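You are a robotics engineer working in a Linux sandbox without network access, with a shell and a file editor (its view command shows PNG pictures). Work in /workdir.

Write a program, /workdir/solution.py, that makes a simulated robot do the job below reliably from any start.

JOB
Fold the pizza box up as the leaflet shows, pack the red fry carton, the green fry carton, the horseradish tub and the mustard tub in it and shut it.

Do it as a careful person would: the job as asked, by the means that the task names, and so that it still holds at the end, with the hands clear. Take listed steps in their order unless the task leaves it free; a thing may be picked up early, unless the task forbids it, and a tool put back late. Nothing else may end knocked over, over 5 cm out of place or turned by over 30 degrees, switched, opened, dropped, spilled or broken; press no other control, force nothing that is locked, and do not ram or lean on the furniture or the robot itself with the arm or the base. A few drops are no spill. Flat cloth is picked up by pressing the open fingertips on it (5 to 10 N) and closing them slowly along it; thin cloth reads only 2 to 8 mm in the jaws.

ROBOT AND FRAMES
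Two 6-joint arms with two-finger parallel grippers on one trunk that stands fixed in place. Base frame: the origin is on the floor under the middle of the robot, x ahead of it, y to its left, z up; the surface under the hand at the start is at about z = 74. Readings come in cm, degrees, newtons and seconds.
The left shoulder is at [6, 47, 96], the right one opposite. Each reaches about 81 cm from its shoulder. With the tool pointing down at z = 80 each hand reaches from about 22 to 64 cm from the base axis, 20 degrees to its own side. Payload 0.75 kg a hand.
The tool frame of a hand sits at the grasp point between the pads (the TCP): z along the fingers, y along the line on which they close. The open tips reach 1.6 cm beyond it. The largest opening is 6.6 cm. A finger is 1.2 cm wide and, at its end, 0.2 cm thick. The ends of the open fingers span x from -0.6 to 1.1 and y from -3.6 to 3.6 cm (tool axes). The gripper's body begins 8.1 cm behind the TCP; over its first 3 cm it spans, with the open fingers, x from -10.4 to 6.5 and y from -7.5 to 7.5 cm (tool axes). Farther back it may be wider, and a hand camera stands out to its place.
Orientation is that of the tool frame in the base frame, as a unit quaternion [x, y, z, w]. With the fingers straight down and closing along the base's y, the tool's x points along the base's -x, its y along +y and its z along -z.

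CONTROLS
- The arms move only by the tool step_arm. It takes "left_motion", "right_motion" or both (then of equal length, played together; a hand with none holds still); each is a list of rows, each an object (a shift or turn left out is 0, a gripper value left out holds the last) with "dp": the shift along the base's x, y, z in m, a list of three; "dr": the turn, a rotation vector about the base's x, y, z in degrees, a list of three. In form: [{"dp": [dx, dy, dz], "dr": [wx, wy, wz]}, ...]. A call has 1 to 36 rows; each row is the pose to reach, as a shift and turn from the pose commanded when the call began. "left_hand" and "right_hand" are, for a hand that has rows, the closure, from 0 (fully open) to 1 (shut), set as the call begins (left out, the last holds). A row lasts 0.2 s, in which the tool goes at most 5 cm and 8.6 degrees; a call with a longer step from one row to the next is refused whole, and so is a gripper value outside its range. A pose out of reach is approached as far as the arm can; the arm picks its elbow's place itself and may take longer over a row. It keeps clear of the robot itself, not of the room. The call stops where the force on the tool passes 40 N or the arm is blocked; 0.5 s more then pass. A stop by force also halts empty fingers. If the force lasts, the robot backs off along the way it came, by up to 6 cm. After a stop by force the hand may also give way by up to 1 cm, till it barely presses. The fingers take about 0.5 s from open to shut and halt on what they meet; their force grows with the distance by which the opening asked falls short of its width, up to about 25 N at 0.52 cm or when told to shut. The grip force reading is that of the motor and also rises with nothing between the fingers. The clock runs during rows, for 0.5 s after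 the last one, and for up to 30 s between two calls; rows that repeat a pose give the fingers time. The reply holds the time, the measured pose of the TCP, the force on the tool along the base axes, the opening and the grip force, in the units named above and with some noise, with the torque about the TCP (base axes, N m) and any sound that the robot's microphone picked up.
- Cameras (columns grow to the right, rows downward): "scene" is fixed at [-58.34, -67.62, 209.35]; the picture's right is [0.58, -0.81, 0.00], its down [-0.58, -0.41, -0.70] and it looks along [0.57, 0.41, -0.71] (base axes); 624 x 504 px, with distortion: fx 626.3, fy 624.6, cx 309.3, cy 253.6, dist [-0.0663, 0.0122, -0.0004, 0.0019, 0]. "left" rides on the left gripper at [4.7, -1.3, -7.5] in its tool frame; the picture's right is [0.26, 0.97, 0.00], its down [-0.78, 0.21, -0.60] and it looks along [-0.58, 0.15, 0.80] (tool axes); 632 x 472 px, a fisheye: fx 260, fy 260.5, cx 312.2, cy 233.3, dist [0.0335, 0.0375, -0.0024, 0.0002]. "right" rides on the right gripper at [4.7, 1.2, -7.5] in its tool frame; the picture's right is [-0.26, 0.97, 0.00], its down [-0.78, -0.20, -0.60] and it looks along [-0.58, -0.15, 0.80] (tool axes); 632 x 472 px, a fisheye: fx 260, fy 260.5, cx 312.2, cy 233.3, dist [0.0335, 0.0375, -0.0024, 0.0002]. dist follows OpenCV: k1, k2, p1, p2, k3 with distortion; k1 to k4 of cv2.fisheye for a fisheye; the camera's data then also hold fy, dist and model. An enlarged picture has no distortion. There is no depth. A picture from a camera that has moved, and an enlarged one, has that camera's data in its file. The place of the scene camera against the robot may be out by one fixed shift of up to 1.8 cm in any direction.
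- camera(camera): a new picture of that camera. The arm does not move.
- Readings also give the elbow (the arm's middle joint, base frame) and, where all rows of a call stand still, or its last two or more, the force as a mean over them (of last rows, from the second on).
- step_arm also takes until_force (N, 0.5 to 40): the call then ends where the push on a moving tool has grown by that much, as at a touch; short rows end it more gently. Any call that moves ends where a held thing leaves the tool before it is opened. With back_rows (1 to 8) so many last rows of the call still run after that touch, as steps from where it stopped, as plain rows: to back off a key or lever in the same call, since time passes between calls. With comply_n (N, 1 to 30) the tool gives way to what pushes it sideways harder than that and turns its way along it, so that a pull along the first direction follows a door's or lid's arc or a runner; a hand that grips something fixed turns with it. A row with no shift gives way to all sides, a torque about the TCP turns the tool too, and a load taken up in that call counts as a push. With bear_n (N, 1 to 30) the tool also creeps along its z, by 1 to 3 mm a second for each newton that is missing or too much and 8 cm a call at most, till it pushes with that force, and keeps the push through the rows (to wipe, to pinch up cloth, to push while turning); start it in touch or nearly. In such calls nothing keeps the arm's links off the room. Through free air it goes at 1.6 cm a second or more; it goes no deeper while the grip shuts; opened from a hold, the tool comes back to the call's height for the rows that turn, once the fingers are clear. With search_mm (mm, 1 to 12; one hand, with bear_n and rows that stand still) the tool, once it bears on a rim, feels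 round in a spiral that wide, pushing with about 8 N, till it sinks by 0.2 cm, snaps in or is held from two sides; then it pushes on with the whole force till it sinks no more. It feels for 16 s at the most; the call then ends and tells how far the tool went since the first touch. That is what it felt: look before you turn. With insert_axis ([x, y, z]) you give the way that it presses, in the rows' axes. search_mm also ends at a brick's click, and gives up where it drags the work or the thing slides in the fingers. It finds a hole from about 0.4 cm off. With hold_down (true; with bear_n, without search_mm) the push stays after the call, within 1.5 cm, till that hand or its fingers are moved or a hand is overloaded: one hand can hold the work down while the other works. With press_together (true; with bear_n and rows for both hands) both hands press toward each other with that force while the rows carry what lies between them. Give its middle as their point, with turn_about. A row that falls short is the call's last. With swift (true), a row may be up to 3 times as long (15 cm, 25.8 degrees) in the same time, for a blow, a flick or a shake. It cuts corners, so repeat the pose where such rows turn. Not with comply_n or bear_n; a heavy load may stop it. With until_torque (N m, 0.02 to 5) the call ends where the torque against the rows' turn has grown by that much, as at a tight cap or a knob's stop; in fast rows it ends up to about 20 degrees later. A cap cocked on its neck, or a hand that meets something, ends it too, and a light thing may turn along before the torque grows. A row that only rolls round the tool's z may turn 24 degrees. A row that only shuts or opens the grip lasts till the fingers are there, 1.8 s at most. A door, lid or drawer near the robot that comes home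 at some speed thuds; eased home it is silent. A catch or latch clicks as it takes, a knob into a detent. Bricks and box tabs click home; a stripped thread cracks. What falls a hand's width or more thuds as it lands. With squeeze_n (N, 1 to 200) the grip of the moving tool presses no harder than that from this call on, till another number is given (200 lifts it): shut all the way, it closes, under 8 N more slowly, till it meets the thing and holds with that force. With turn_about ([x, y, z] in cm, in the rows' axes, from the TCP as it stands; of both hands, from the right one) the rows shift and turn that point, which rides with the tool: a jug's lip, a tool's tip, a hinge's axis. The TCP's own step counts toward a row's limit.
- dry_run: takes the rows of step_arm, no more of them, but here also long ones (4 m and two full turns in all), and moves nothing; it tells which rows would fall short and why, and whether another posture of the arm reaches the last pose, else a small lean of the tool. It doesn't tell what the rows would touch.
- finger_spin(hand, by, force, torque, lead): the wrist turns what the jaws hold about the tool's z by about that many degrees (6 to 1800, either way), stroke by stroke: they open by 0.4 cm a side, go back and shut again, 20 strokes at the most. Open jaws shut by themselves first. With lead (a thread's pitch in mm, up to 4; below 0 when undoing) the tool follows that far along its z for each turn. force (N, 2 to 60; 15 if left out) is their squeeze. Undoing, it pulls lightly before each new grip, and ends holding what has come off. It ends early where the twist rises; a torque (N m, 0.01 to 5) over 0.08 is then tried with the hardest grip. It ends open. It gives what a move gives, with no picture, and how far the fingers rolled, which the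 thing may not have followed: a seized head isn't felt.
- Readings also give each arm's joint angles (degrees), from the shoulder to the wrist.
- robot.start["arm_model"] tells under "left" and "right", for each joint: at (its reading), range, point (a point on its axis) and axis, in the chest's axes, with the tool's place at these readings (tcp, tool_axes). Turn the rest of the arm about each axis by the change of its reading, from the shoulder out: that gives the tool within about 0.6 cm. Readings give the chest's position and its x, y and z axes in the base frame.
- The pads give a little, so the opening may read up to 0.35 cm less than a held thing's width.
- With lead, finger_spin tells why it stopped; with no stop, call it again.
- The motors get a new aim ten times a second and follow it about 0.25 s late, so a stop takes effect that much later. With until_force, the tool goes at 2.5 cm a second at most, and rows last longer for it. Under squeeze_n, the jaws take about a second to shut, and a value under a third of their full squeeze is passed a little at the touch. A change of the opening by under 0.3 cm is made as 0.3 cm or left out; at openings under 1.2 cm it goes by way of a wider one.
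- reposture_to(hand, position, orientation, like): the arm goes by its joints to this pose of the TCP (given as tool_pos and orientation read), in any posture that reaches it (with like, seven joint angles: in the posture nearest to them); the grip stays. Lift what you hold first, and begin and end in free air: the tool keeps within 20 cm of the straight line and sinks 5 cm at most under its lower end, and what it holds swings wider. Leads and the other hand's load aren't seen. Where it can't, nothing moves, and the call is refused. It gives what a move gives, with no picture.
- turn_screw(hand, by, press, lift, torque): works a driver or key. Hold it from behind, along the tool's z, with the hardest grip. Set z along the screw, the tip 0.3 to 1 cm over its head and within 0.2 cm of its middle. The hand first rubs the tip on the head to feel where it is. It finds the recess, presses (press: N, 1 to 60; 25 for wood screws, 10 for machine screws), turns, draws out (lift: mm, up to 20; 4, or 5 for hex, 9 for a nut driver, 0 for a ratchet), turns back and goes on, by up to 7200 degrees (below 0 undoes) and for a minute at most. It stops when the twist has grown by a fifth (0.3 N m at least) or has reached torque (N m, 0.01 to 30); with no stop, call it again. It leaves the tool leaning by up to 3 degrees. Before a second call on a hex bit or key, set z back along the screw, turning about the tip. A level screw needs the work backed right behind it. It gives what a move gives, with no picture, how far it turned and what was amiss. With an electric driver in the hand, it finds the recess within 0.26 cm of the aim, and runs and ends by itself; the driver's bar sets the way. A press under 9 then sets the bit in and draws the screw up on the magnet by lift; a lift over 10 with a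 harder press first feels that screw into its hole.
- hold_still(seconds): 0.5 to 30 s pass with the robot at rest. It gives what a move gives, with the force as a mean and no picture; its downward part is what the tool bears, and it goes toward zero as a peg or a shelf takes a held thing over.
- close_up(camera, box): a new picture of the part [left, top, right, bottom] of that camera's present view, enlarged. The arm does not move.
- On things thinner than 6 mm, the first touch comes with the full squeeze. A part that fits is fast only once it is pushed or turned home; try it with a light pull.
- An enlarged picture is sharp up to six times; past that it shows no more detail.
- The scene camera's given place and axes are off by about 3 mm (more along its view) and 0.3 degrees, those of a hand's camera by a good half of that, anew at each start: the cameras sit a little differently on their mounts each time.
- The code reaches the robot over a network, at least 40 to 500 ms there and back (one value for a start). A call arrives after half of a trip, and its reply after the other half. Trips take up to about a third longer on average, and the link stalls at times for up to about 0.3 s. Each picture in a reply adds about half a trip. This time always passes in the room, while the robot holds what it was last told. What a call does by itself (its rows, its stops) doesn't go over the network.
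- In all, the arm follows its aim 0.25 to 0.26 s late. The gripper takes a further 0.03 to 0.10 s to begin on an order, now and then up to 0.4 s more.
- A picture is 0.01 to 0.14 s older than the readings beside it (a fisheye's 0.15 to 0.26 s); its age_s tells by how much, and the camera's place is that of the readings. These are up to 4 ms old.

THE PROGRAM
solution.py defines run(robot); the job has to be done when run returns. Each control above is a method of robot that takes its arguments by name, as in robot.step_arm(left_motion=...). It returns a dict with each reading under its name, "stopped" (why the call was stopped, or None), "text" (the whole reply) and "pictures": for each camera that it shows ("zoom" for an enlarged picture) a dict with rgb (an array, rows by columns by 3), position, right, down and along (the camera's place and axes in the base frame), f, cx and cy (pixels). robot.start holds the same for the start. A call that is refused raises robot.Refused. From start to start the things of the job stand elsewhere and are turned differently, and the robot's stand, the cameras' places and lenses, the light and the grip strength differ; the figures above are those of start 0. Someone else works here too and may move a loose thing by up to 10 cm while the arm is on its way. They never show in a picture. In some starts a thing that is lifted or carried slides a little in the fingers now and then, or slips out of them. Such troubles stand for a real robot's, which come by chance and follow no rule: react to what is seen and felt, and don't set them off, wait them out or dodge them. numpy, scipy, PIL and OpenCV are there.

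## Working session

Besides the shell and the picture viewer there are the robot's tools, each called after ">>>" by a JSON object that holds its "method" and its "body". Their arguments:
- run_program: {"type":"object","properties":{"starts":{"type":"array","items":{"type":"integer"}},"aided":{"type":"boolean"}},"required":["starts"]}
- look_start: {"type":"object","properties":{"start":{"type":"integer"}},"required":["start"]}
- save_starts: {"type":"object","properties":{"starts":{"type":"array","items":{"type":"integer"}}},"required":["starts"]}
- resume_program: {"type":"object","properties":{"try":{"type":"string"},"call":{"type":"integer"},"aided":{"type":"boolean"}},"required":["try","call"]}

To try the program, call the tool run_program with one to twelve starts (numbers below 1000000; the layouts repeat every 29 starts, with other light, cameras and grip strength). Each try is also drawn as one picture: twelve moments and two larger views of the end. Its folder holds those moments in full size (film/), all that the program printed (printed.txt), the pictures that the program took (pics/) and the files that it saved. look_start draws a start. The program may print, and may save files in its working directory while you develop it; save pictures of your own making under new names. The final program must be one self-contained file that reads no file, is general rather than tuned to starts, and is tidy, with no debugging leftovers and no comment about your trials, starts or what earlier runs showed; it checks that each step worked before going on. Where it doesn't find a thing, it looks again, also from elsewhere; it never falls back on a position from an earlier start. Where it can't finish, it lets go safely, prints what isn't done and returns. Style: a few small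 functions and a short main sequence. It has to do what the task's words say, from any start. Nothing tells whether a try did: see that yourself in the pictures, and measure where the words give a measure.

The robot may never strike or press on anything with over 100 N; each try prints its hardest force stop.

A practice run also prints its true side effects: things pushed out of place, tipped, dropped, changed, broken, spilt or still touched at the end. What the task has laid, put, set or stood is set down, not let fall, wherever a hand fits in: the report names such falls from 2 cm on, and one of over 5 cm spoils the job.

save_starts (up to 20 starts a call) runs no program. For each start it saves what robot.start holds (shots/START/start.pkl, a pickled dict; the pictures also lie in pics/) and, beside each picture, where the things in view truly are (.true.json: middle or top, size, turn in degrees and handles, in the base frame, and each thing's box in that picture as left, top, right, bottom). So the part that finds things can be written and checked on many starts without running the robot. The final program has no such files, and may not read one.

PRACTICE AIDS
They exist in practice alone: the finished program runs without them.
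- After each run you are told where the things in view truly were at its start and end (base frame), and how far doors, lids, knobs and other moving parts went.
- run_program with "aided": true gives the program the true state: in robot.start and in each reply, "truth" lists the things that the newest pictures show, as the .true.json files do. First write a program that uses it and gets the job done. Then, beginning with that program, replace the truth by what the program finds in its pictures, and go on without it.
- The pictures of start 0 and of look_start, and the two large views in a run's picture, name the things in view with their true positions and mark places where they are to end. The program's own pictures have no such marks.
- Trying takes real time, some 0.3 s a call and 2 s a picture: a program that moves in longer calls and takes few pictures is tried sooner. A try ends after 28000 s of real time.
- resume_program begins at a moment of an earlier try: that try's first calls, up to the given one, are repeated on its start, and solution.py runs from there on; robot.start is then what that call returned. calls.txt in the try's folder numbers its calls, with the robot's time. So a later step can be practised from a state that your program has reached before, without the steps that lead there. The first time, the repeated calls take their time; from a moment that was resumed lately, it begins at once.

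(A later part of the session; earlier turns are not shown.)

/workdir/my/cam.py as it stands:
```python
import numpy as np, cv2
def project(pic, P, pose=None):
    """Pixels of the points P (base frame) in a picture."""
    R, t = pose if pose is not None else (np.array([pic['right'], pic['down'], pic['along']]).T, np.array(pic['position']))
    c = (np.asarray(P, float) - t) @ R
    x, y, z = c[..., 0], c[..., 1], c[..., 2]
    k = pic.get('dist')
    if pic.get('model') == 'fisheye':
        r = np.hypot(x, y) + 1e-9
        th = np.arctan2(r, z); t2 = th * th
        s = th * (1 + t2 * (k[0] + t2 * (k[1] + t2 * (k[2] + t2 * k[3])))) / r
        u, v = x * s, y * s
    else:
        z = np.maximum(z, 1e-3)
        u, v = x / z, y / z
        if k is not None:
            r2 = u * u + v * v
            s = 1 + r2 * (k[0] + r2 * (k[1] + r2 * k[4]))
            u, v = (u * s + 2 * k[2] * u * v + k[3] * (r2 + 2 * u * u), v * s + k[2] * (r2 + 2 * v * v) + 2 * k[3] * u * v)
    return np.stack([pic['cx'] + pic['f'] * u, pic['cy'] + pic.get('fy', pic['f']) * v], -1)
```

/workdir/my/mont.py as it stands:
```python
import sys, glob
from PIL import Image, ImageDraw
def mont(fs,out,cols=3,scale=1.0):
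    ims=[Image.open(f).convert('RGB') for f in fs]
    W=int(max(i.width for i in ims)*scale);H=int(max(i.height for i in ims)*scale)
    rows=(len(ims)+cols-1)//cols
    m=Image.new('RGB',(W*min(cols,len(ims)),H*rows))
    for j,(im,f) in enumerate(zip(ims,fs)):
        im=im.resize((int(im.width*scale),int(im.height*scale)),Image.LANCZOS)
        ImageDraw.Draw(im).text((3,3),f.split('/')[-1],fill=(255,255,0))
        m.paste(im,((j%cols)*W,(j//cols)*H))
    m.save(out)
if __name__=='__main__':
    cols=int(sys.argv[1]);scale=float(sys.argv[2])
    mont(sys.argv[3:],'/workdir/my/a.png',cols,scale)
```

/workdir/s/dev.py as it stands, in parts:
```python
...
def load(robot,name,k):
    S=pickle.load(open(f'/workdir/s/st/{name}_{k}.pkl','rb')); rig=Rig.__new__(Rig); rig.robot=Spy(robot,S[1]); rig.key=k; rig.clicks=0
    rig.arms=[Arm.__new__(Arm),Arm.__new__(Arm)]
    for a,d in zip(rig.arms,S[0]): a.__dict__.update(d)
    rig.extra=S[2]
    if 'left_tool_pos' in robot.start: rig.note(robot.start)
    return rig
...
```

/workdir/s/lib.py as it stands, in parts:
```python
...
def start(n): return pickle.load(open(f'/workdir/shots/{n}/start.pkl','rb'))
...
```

View /workdir/my/a.png

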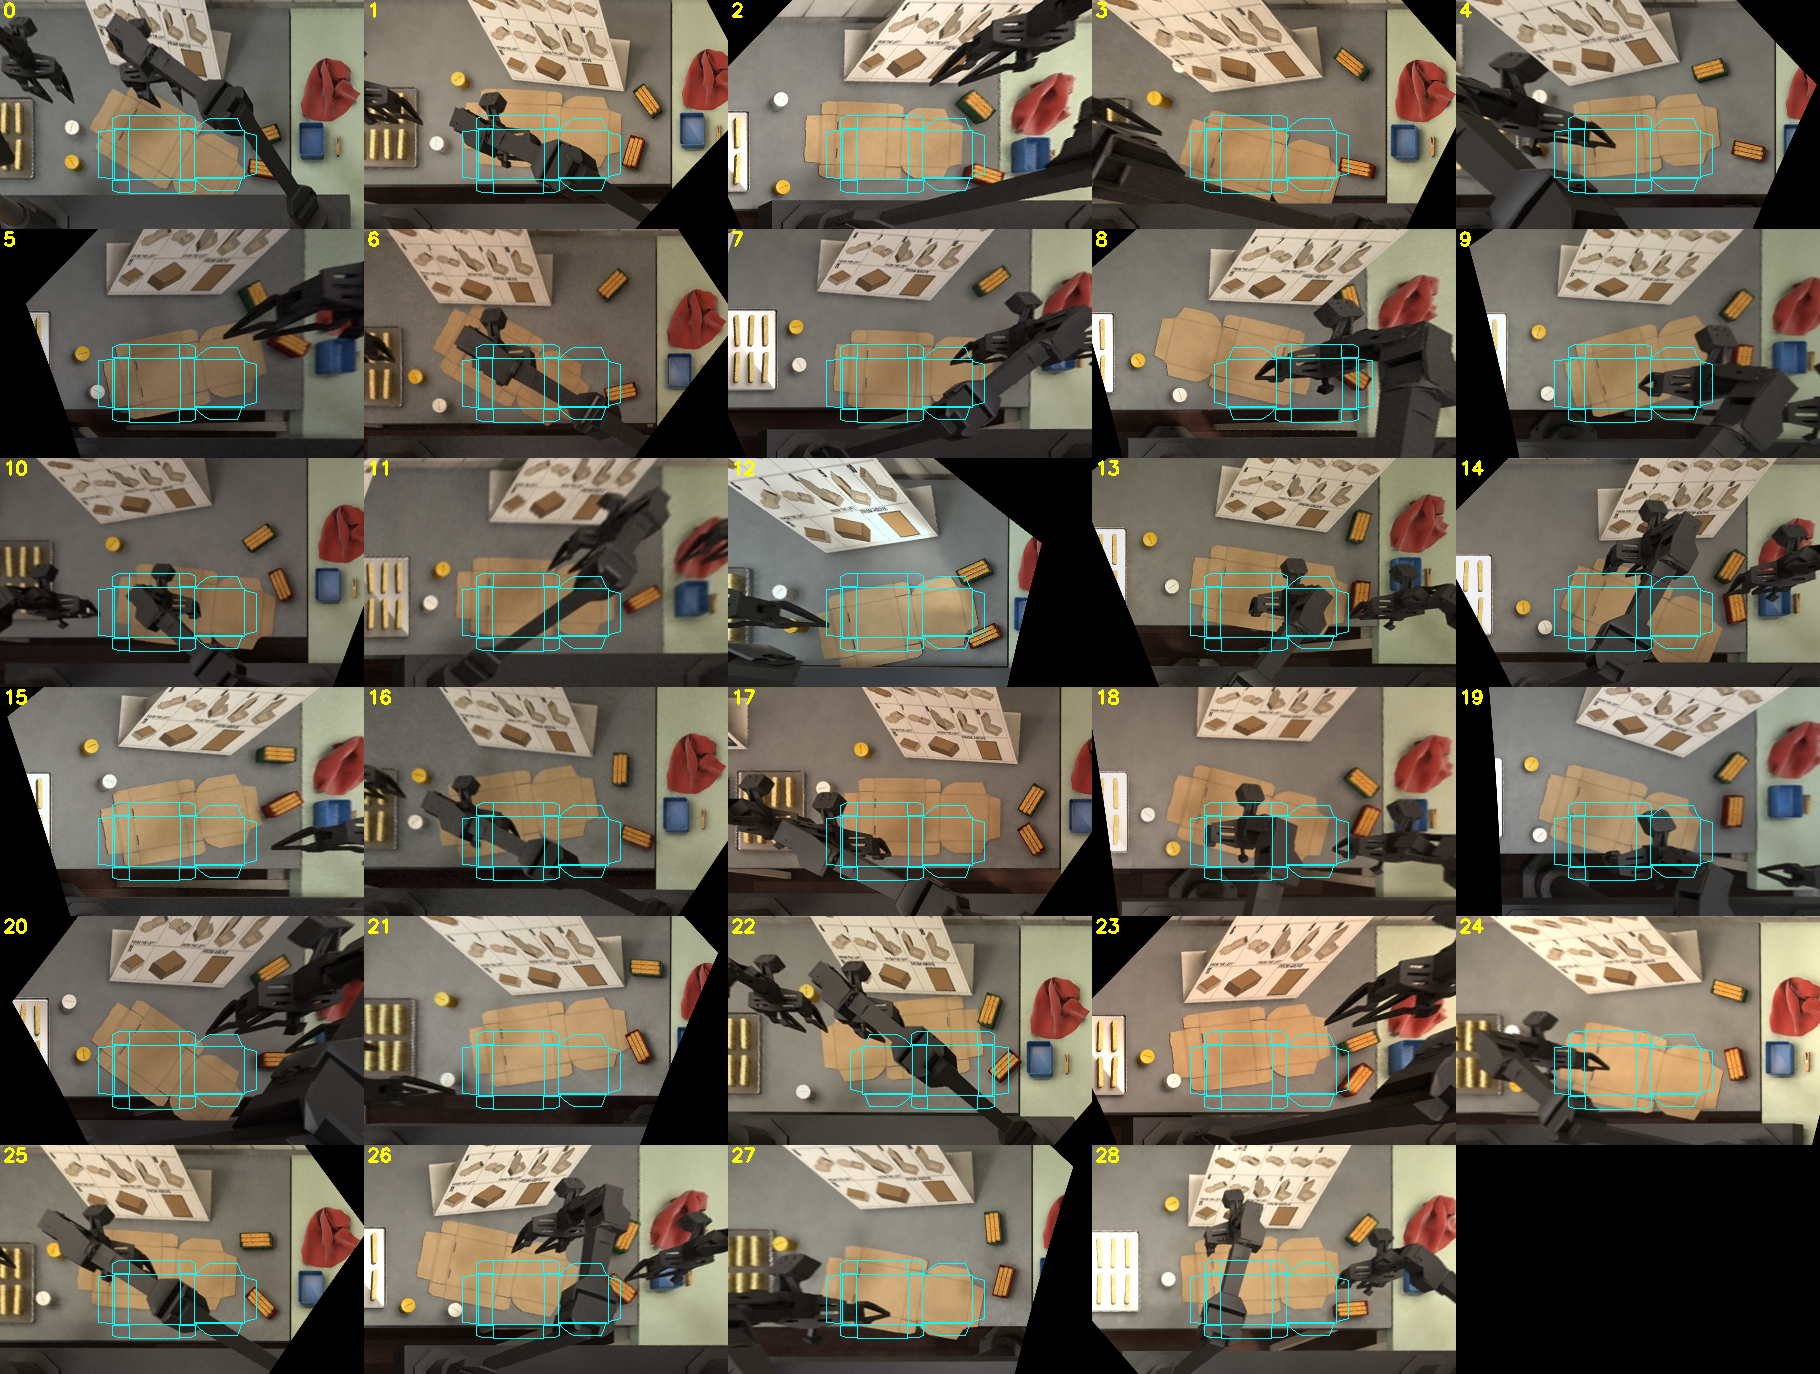

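```bash
cd /workdir; cat my/flat.py; python3 - <<'EOF'
import pickle,numpy as np
for n in (0,29,58,1,30,2,31,8,37,66):
    S=pickle.load(open(f'/workdir/shots/{n}/start.pkl','rb')); p=S['pictures']['scene']; print(n,np.round(p['position']),round(p['f']),S['left_tool_pos'],S['right_tool_pos'],S['chest position'])
EOF
python3 my/mont.py 4 0.75 shots/{0,5,12,18}/pics/*left.png shots/{0,5,12,18}/pics/*right.png
```

```text
import numpy as np, cv2
from scipy.spatial.transform import Rotation as Rot
from scipy.optimize import least_squares
from scipy.ndimage import map_coordinates
HALF = np.array([(0,-20.79),(3.25,-20.79),(3.45,-21.08),(6.5,-21.08),(6.7,-20.79),(8.6,-20.79),(8.92,-15.2),(9.25,-15.15),(9.25,-9.65),
  (9.5,-9.5),(9.5,-15.35),(13.3,-15.35),(14.28,-13.3),(14.28,-9.4),(14.47,-9.4),(14.47,9.4),(14.28,9.4),(14.28,13.3),(13.3,15.35),(9.5,15.35),(9.5,9.5),
  (9.15,9.5),(9.15,15.05),(8.8,15.05),(8.87,15.42),(10.05,16.1),(11.25,17.15),(12.27,18.65),(13.22,20.55),(13.22,30.88),(8.8,32.62),(8.8,33.37),(8.24,33.37),(7.06,37.77),(0,37.77)])
SLOT = np.array([(3.2,-9.2),(6.85,-9.2),(6.85,-8.75),(3.2,-8.75),(3.2,-9.2)])
def samples(step=0.7, half=HALF):
    P,N,I=[],[],[]
    for s in (1,-1):
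        for k,(a,b) in enumerate(zip(half[:-1],half[1:])):
            L=np.linalg.norm(b-a)
            if L<0.9 or k in (7,9,19,21): continue
            n=max(1,int(L/step)); d=(b-a)/L
            for u in (np.arange(n)+.5)/n:
                P.append([*((a+(b-a)*u)*[s,1]),0.28]); N.append([d[1]*s,-d[0],0]); I.append((k,u,s))
    return np.array(P),np.array(N),np.array(I)
def tan_score(rgb):
    f=cv2.GaussianBlur(rgb.astype(np.float32),(0,0),0.7)
    return f[...,0]-f[...,2]+0.25*f[...,1], f
def fit(pic, R, t, reach=(25,14,8,4,3), half=HALF, info=None):
    """R,t: camera pose in box frame"""
    P,N,I=samples(half=half)
    S,f=tan_score(pic['rgb']); H,W=S.shape
    lum=f.max(-1)
    for w in reach:
        uv=project(pic,P,(R,t)); n=project(pic,P+N*0.05,(R,t))-uv
        T=np.cross([0,0,1],N); tt=project(pic,P+T*0.05,(R,t))-uv; tt/=np.linalg.norm(tt,axis=1)[:,None]
        n=n-tt*(n*tt).sum(1)[:,None]; n/=np.linalg.norm(n,axis=1)[:,None]
        o=np.arange(-w-2,w+2.01,0.5)
        L=uv[:,None]+n[:,None]*o[None,:,None]
        s=map_coordinates(S,[L[...,1],L[...,0]],order=1,mode='nearest')
        lu=map_coordinates(lum,[L[...,1],L[...,0]],order=1,mode='nearest')
        g=s[:,:-4]-s[:,4:]
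        ref=np.percentile(S,97)
        far=np.minimum(np.arange(g.shape[1])+12,len(o)-1)
        g=g*(lu[:,far]>0.22*np.percentile(lum,90)) if w>4 else g
        k=g.argmax(1); k=np.clip(k,1,g.shape[1]-2); ar=np.arange(len(k))
        a,b,c=g[ar,k-1],g[ar,k],g[ar,k+1]
        off=o[2:-2][k]+0.5*np.clip(0.5*(a-c)/np.minimum(a-2*b+c,-1e-6),-1,1)
        out=uv+n*(off[:,None]+6)
        ok=(b>0.2*ref)&(uv[:,0]>3)&(uv[:,0]<W-4)&(uv[:,1]>3)&(uv[:,1]<H-4)&(map_coordinates(lum,[out[:,1],out[:,0]],order=1)>0.22*np.percentile(lum,90))
        tg=uv+n*off[:,None]
        def res(x): return ((project(pic,P[ok],(Rot.from_rotvec(x[:3]).as_matrix()@R,t+x[3:]))-tg[ok])*n[ok]).sum(1)
        if ok.sum()<10: return R,t,0,9
        x=least_squares(lambda x:np.r_[res(x),x[:3]*3,x[3:]*0.3],np.zeros(6),loss='cauchy',f_scale=max(0.4,w/6)).x
        r=res(x); R=Rot.from_rotvec(x[:3]).as_matrix()@R; t=t+x[3:]
    good=np.abs(r)<1
    if info is not None: info.update(I=I[ok][good],tg=tg[ok][good],n=n[ok][good],r=r[good])
    return R,t,int(good.sum()),float(np.sqrt(np.mean(r[good]**2)))
def Rz(deg): return Rot.from_euler('z',deg,degrees=True).as_matrix()
0 [-58. -68. 209.] 626 [37.88, 26.75, 99.58] [34.17, -8.47, 102.51] [-0.01, 0.01, 96.01]
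29 [ 31. 118. 156.] 626 [35.19, 22.69, 107.27] [34.11, -8.58, 100.33] [0.0, -0.02, 96.0]
58 [ 20.  85. 140.] 591 [38.25, 29.44, 101.51] [28.36, -4.95, 107.26] [0.01, 0.0, 95.99]
1 [-13. -71. 182.] 626 [34.9, 23.01, 103.81] [27.84, -7.2, 96.39] [0.0, -0.01, 95.99]
30 [ 12. 111. 155.] 626 [34.53, 23.56, 100.59] [28.27, -5.21, 105.15] [0.0, 0.0, 96.0]
2 [ -9. 118. 155.] 626 [39.99, 32.62, 103.34] [28.67, -1.28, 104.93] [0.01, -0.0, 96.0]
31 [-10. -86. 166.] 626 [34.23, 33.99, 103.63] [28.73, 0.6, 103.98] [0.01, 0.01, 95.98]
8 [ 22.  86. 150.] 452 [34.46, 30.56, 99.91] [28.22, -5.95, 107.07] [0.01, 0.01, 95.99]
37 [ 25.  88. 149.] 456 [33.18, 25.55, 107.54] [34.48, -7.09, 99.49] [-0.01, -0.01, 96.0]
66 [  1. -51. 197.] 626 [42.09, 29.5, 101.29] [34.53, -6.93, 99.91] [-0.01, 0.01, 96.0]
```

View /workdir/my/a.png

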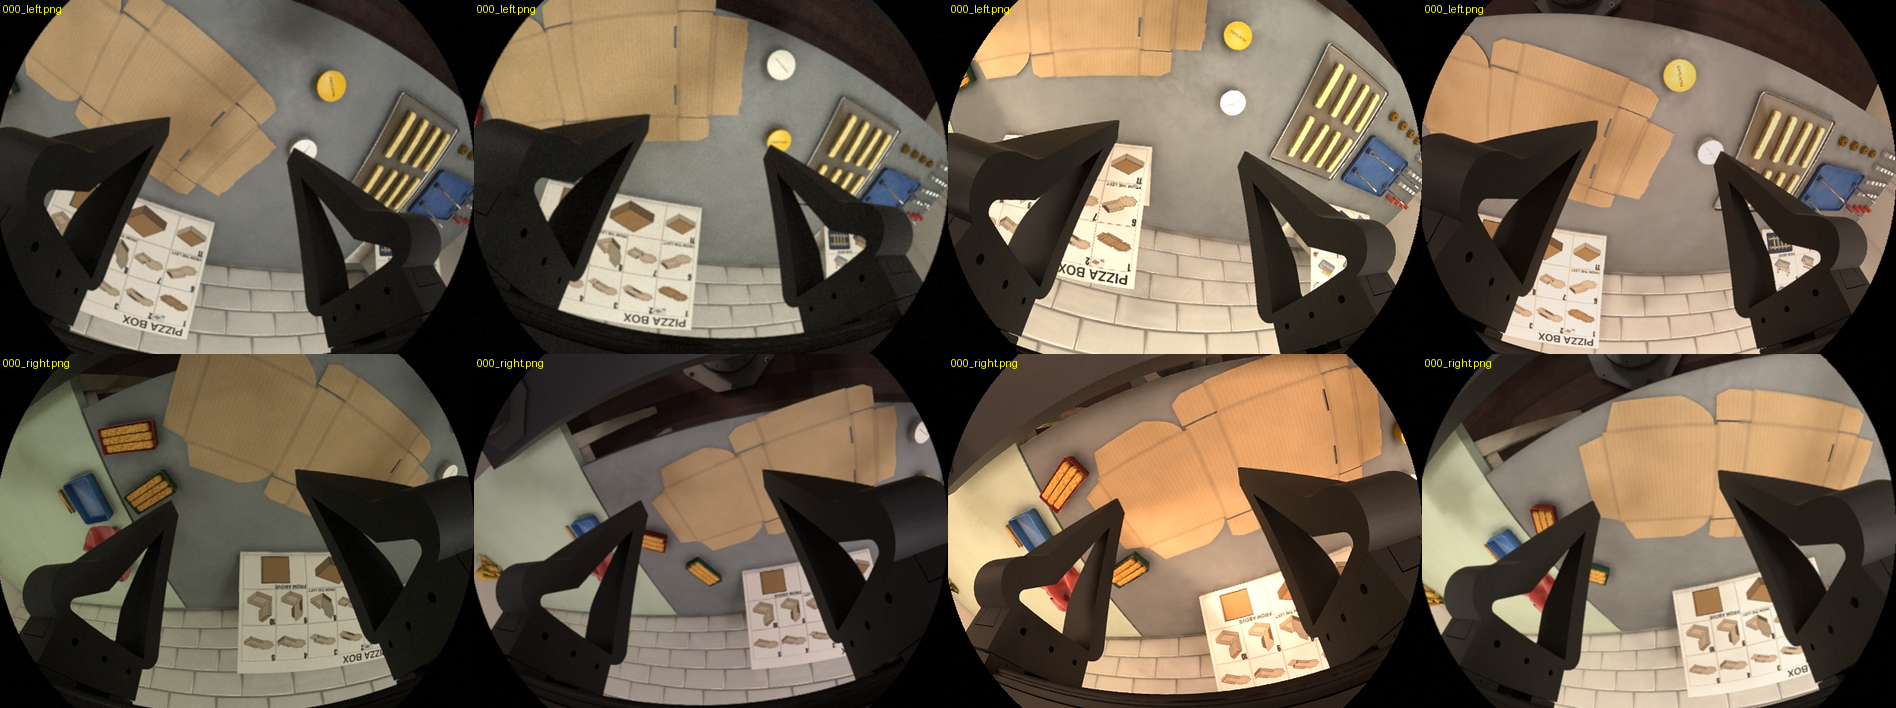

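```bash
cd /workdir; cat s/x3.py; for r in 064 065 066 067; do echo == $r; tail -n 25 runs/${r}_start10/solution.py | sed -n '/^def main/,$p'; done | tail -32; cut -c1-150 runs/067_start10/res.txt; cut -c1-170 runs/063_start10/res.txt | tail -22
```

```text
def main(robot):
    rig=begin(robot); L,R=rig.arms; rng=np.random.default_rng(int(abs(R.q[0]*100))); out=[]
    T0=pose(robot.start['right_tool_pos'],Rotation.from_quat(robot.start['right_orientation']).as_matrix())
    while len(out)<700:
        z=rng.normal(size=3); z[2]=-abs(z[2])*1.3
        T=hand(rng.uniform((17,-45,74),(42,12,102)),z,rng.normal(size=3)); q=R.solve(T,margin=4)
        if q is None: continue
        S=R.spheres(q)
        if (S[:,2]-S[:,3]).min()<73: continue
        path=[R.chain(R.q+(q-R.q)*k)[0] for k in np.linspace(0,1,9)[1:]]
        rows=[{'dp':(d[:3]/100).tolist(),'dr':d[3:].tolist()} for d in (gap(R.chain(R.q)[0],A) for A in path)]
        try: t=robot.dry_run(right_motion=rows)['text']
        except robot.Refused as e: t='REFUSED '+str(e)
        out.append((q,t))
    pickle.dump((R.q,out),open('probe.pkl','wb'))
    save(rig,'w')
    held(); bend(rig,R,'flap',0,-1,(90,75,60,45,105,120,135),120); save(rig,'fb')
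    held(); crimp(rig,R,'flap',0,-1,(90,80,70,100,110,120,60))
    observe(rig); tell(rig,'end'); save(rig,'p')
== 066
def main(robot):
    rig=pick(robot,'w-1'); L,R=rig.arms
    def held(x=None):
        if x is not None or L.adrift or not L.push.any():
            if x is None: lift_off(rig,L,2)
            hold(rig,L,observe(rig),[(0,-2),(0,-3)],-Y); tell(rig,'held')
    rig.steady=held; rig.fresh=1
    for s in (-1,):
        held(); crimp(rig,R,('wing',s),4.4*s,s,(35,25,15,5,0)); check(truebox(rig).angles['wing',s]>80)
    save(rig,'w')
    held(); bend(rig,R,'flap',0,-1,(90,75,60,45,105,120,135),120); save(rig,'fb')
    held(); crimp(rig,R,'flap',0,-1,(90,80,70,100,110,120,60))
    observe(rig); tell(rig,'end'); save(rig,'p')
== 067
def main(robot):
    rig=pick(robot,'w-1'); L,R=rig.arms
    def held(x=None):
        if x is not None or L.adrift or not L.push.any():
            lift_off(rig,L,2)
            hold(rig,L,observe(rig),[(0,6)],-0.3*Y,20); tell(rig,'held')
    rig.steady=held; held(0); rig.fresh=1
    for s in (-1,):
        held(); crimp(rig,R,('wing',s),4.4*s,s,(35,25,15,5,0)); check(truebox(rig).angles['wing',s]>80)
    save(rig,'w')
    held(); bend(rig,R,'flap',0,-1,(90,75,60,45,105,120,135),120); save(rig,'fb')
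    held(); crimp(rig,R,'flap',0,-1,(90,80,70,100,110,120,60))
    observe(rig); tell(rig,'end'); save(rig,'p')
hold ((0, 6), 240, 15, 1)
[4 488s] held | 37.6 14.2 74.1 -180.0  front=90 top=81 inner=98 back=36 lid=-3 flap=-3 S+=91 W+=99 FE+=90 BE+=100 S-=89 W-=70 FE-=90 BE-=93
crimp ('wing', -1) (-1, 25)
[10 499s] about | 37.6 14.2 74.1 -180.0  back=40 W-=72
[11 501s] bite 4.7 [13.  6. -6.] | 37.6 14.2 74.1 -180.0  lid=-1 W-=92
[12 502s] bite 4.31 [12.  3. -5.] | 37.6 14.2 74.1 -180.0  W-=117
[13 504s] bite 3.86 [13.  4. -0.] | 37.6 14.2 74.1 -180.0  W-=135
[14 508s] shut 0.9 [-3. -3.  0.] | 37.6 14.2 74.1 -180.0  back=43 lid=-7 W-=172
[17 511s] crimped | 37.6 14.2 74.1 -180.0  back=36 lid=-2 flap=-1 W-=98
saved w 40_7 at call 17
ERROR Failed('no posture reaches the work') [('main', 872), ('bend', 730), ('choose', 382)]
hold ((0, -3), 240, 15, 1)
[6 329s] held | 37.4 14.0 74.1 180.0  front=90 top=81 inner=98 S+=91 FE+=90 BE+=-29 S-=89 FE-=90 BE-=-11
ear (270, 10, -1)
[12 345s] ear top | 37.4 14.0 74.1 179.0  BE+=172
[13 348s] ear in | 37.4 14.0 74.1 179.0  BE+=100
ear (240, 30, -1)
[18 361s] ear top | 37.4 14.0 74.1 179.0  BE-=161
[19 364s] ear in | 37.4 14.0 74.1 179.0  BE-=93
saved b 40_7 at call 19
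lid pry (0, -1, 0)
[24 374s] taken 5.68 | 37.4 14.0 74.1 179.0 
[25 377s] rocked 5.52 [ -8. -19.  30.] | 37.4 14.0 74.1 179.0  flap=26
[26 379s] rocked 5.15 [ -7. -17.  25.] | 37.4 14.0 74.1 179.0  flap=52
[28 383s] let go | 37.4 14.1 74.1 179.0  flap=23
lid sweep (0, -1, -10)
[35 410s] lid up | 37.5 14.1 74.1 179.0  back=91
saved l 40_7 at call 35
ERROR Failed('no posture reaches the work') [('main', 881), ('bend', 730), ('choose', 382)]
```

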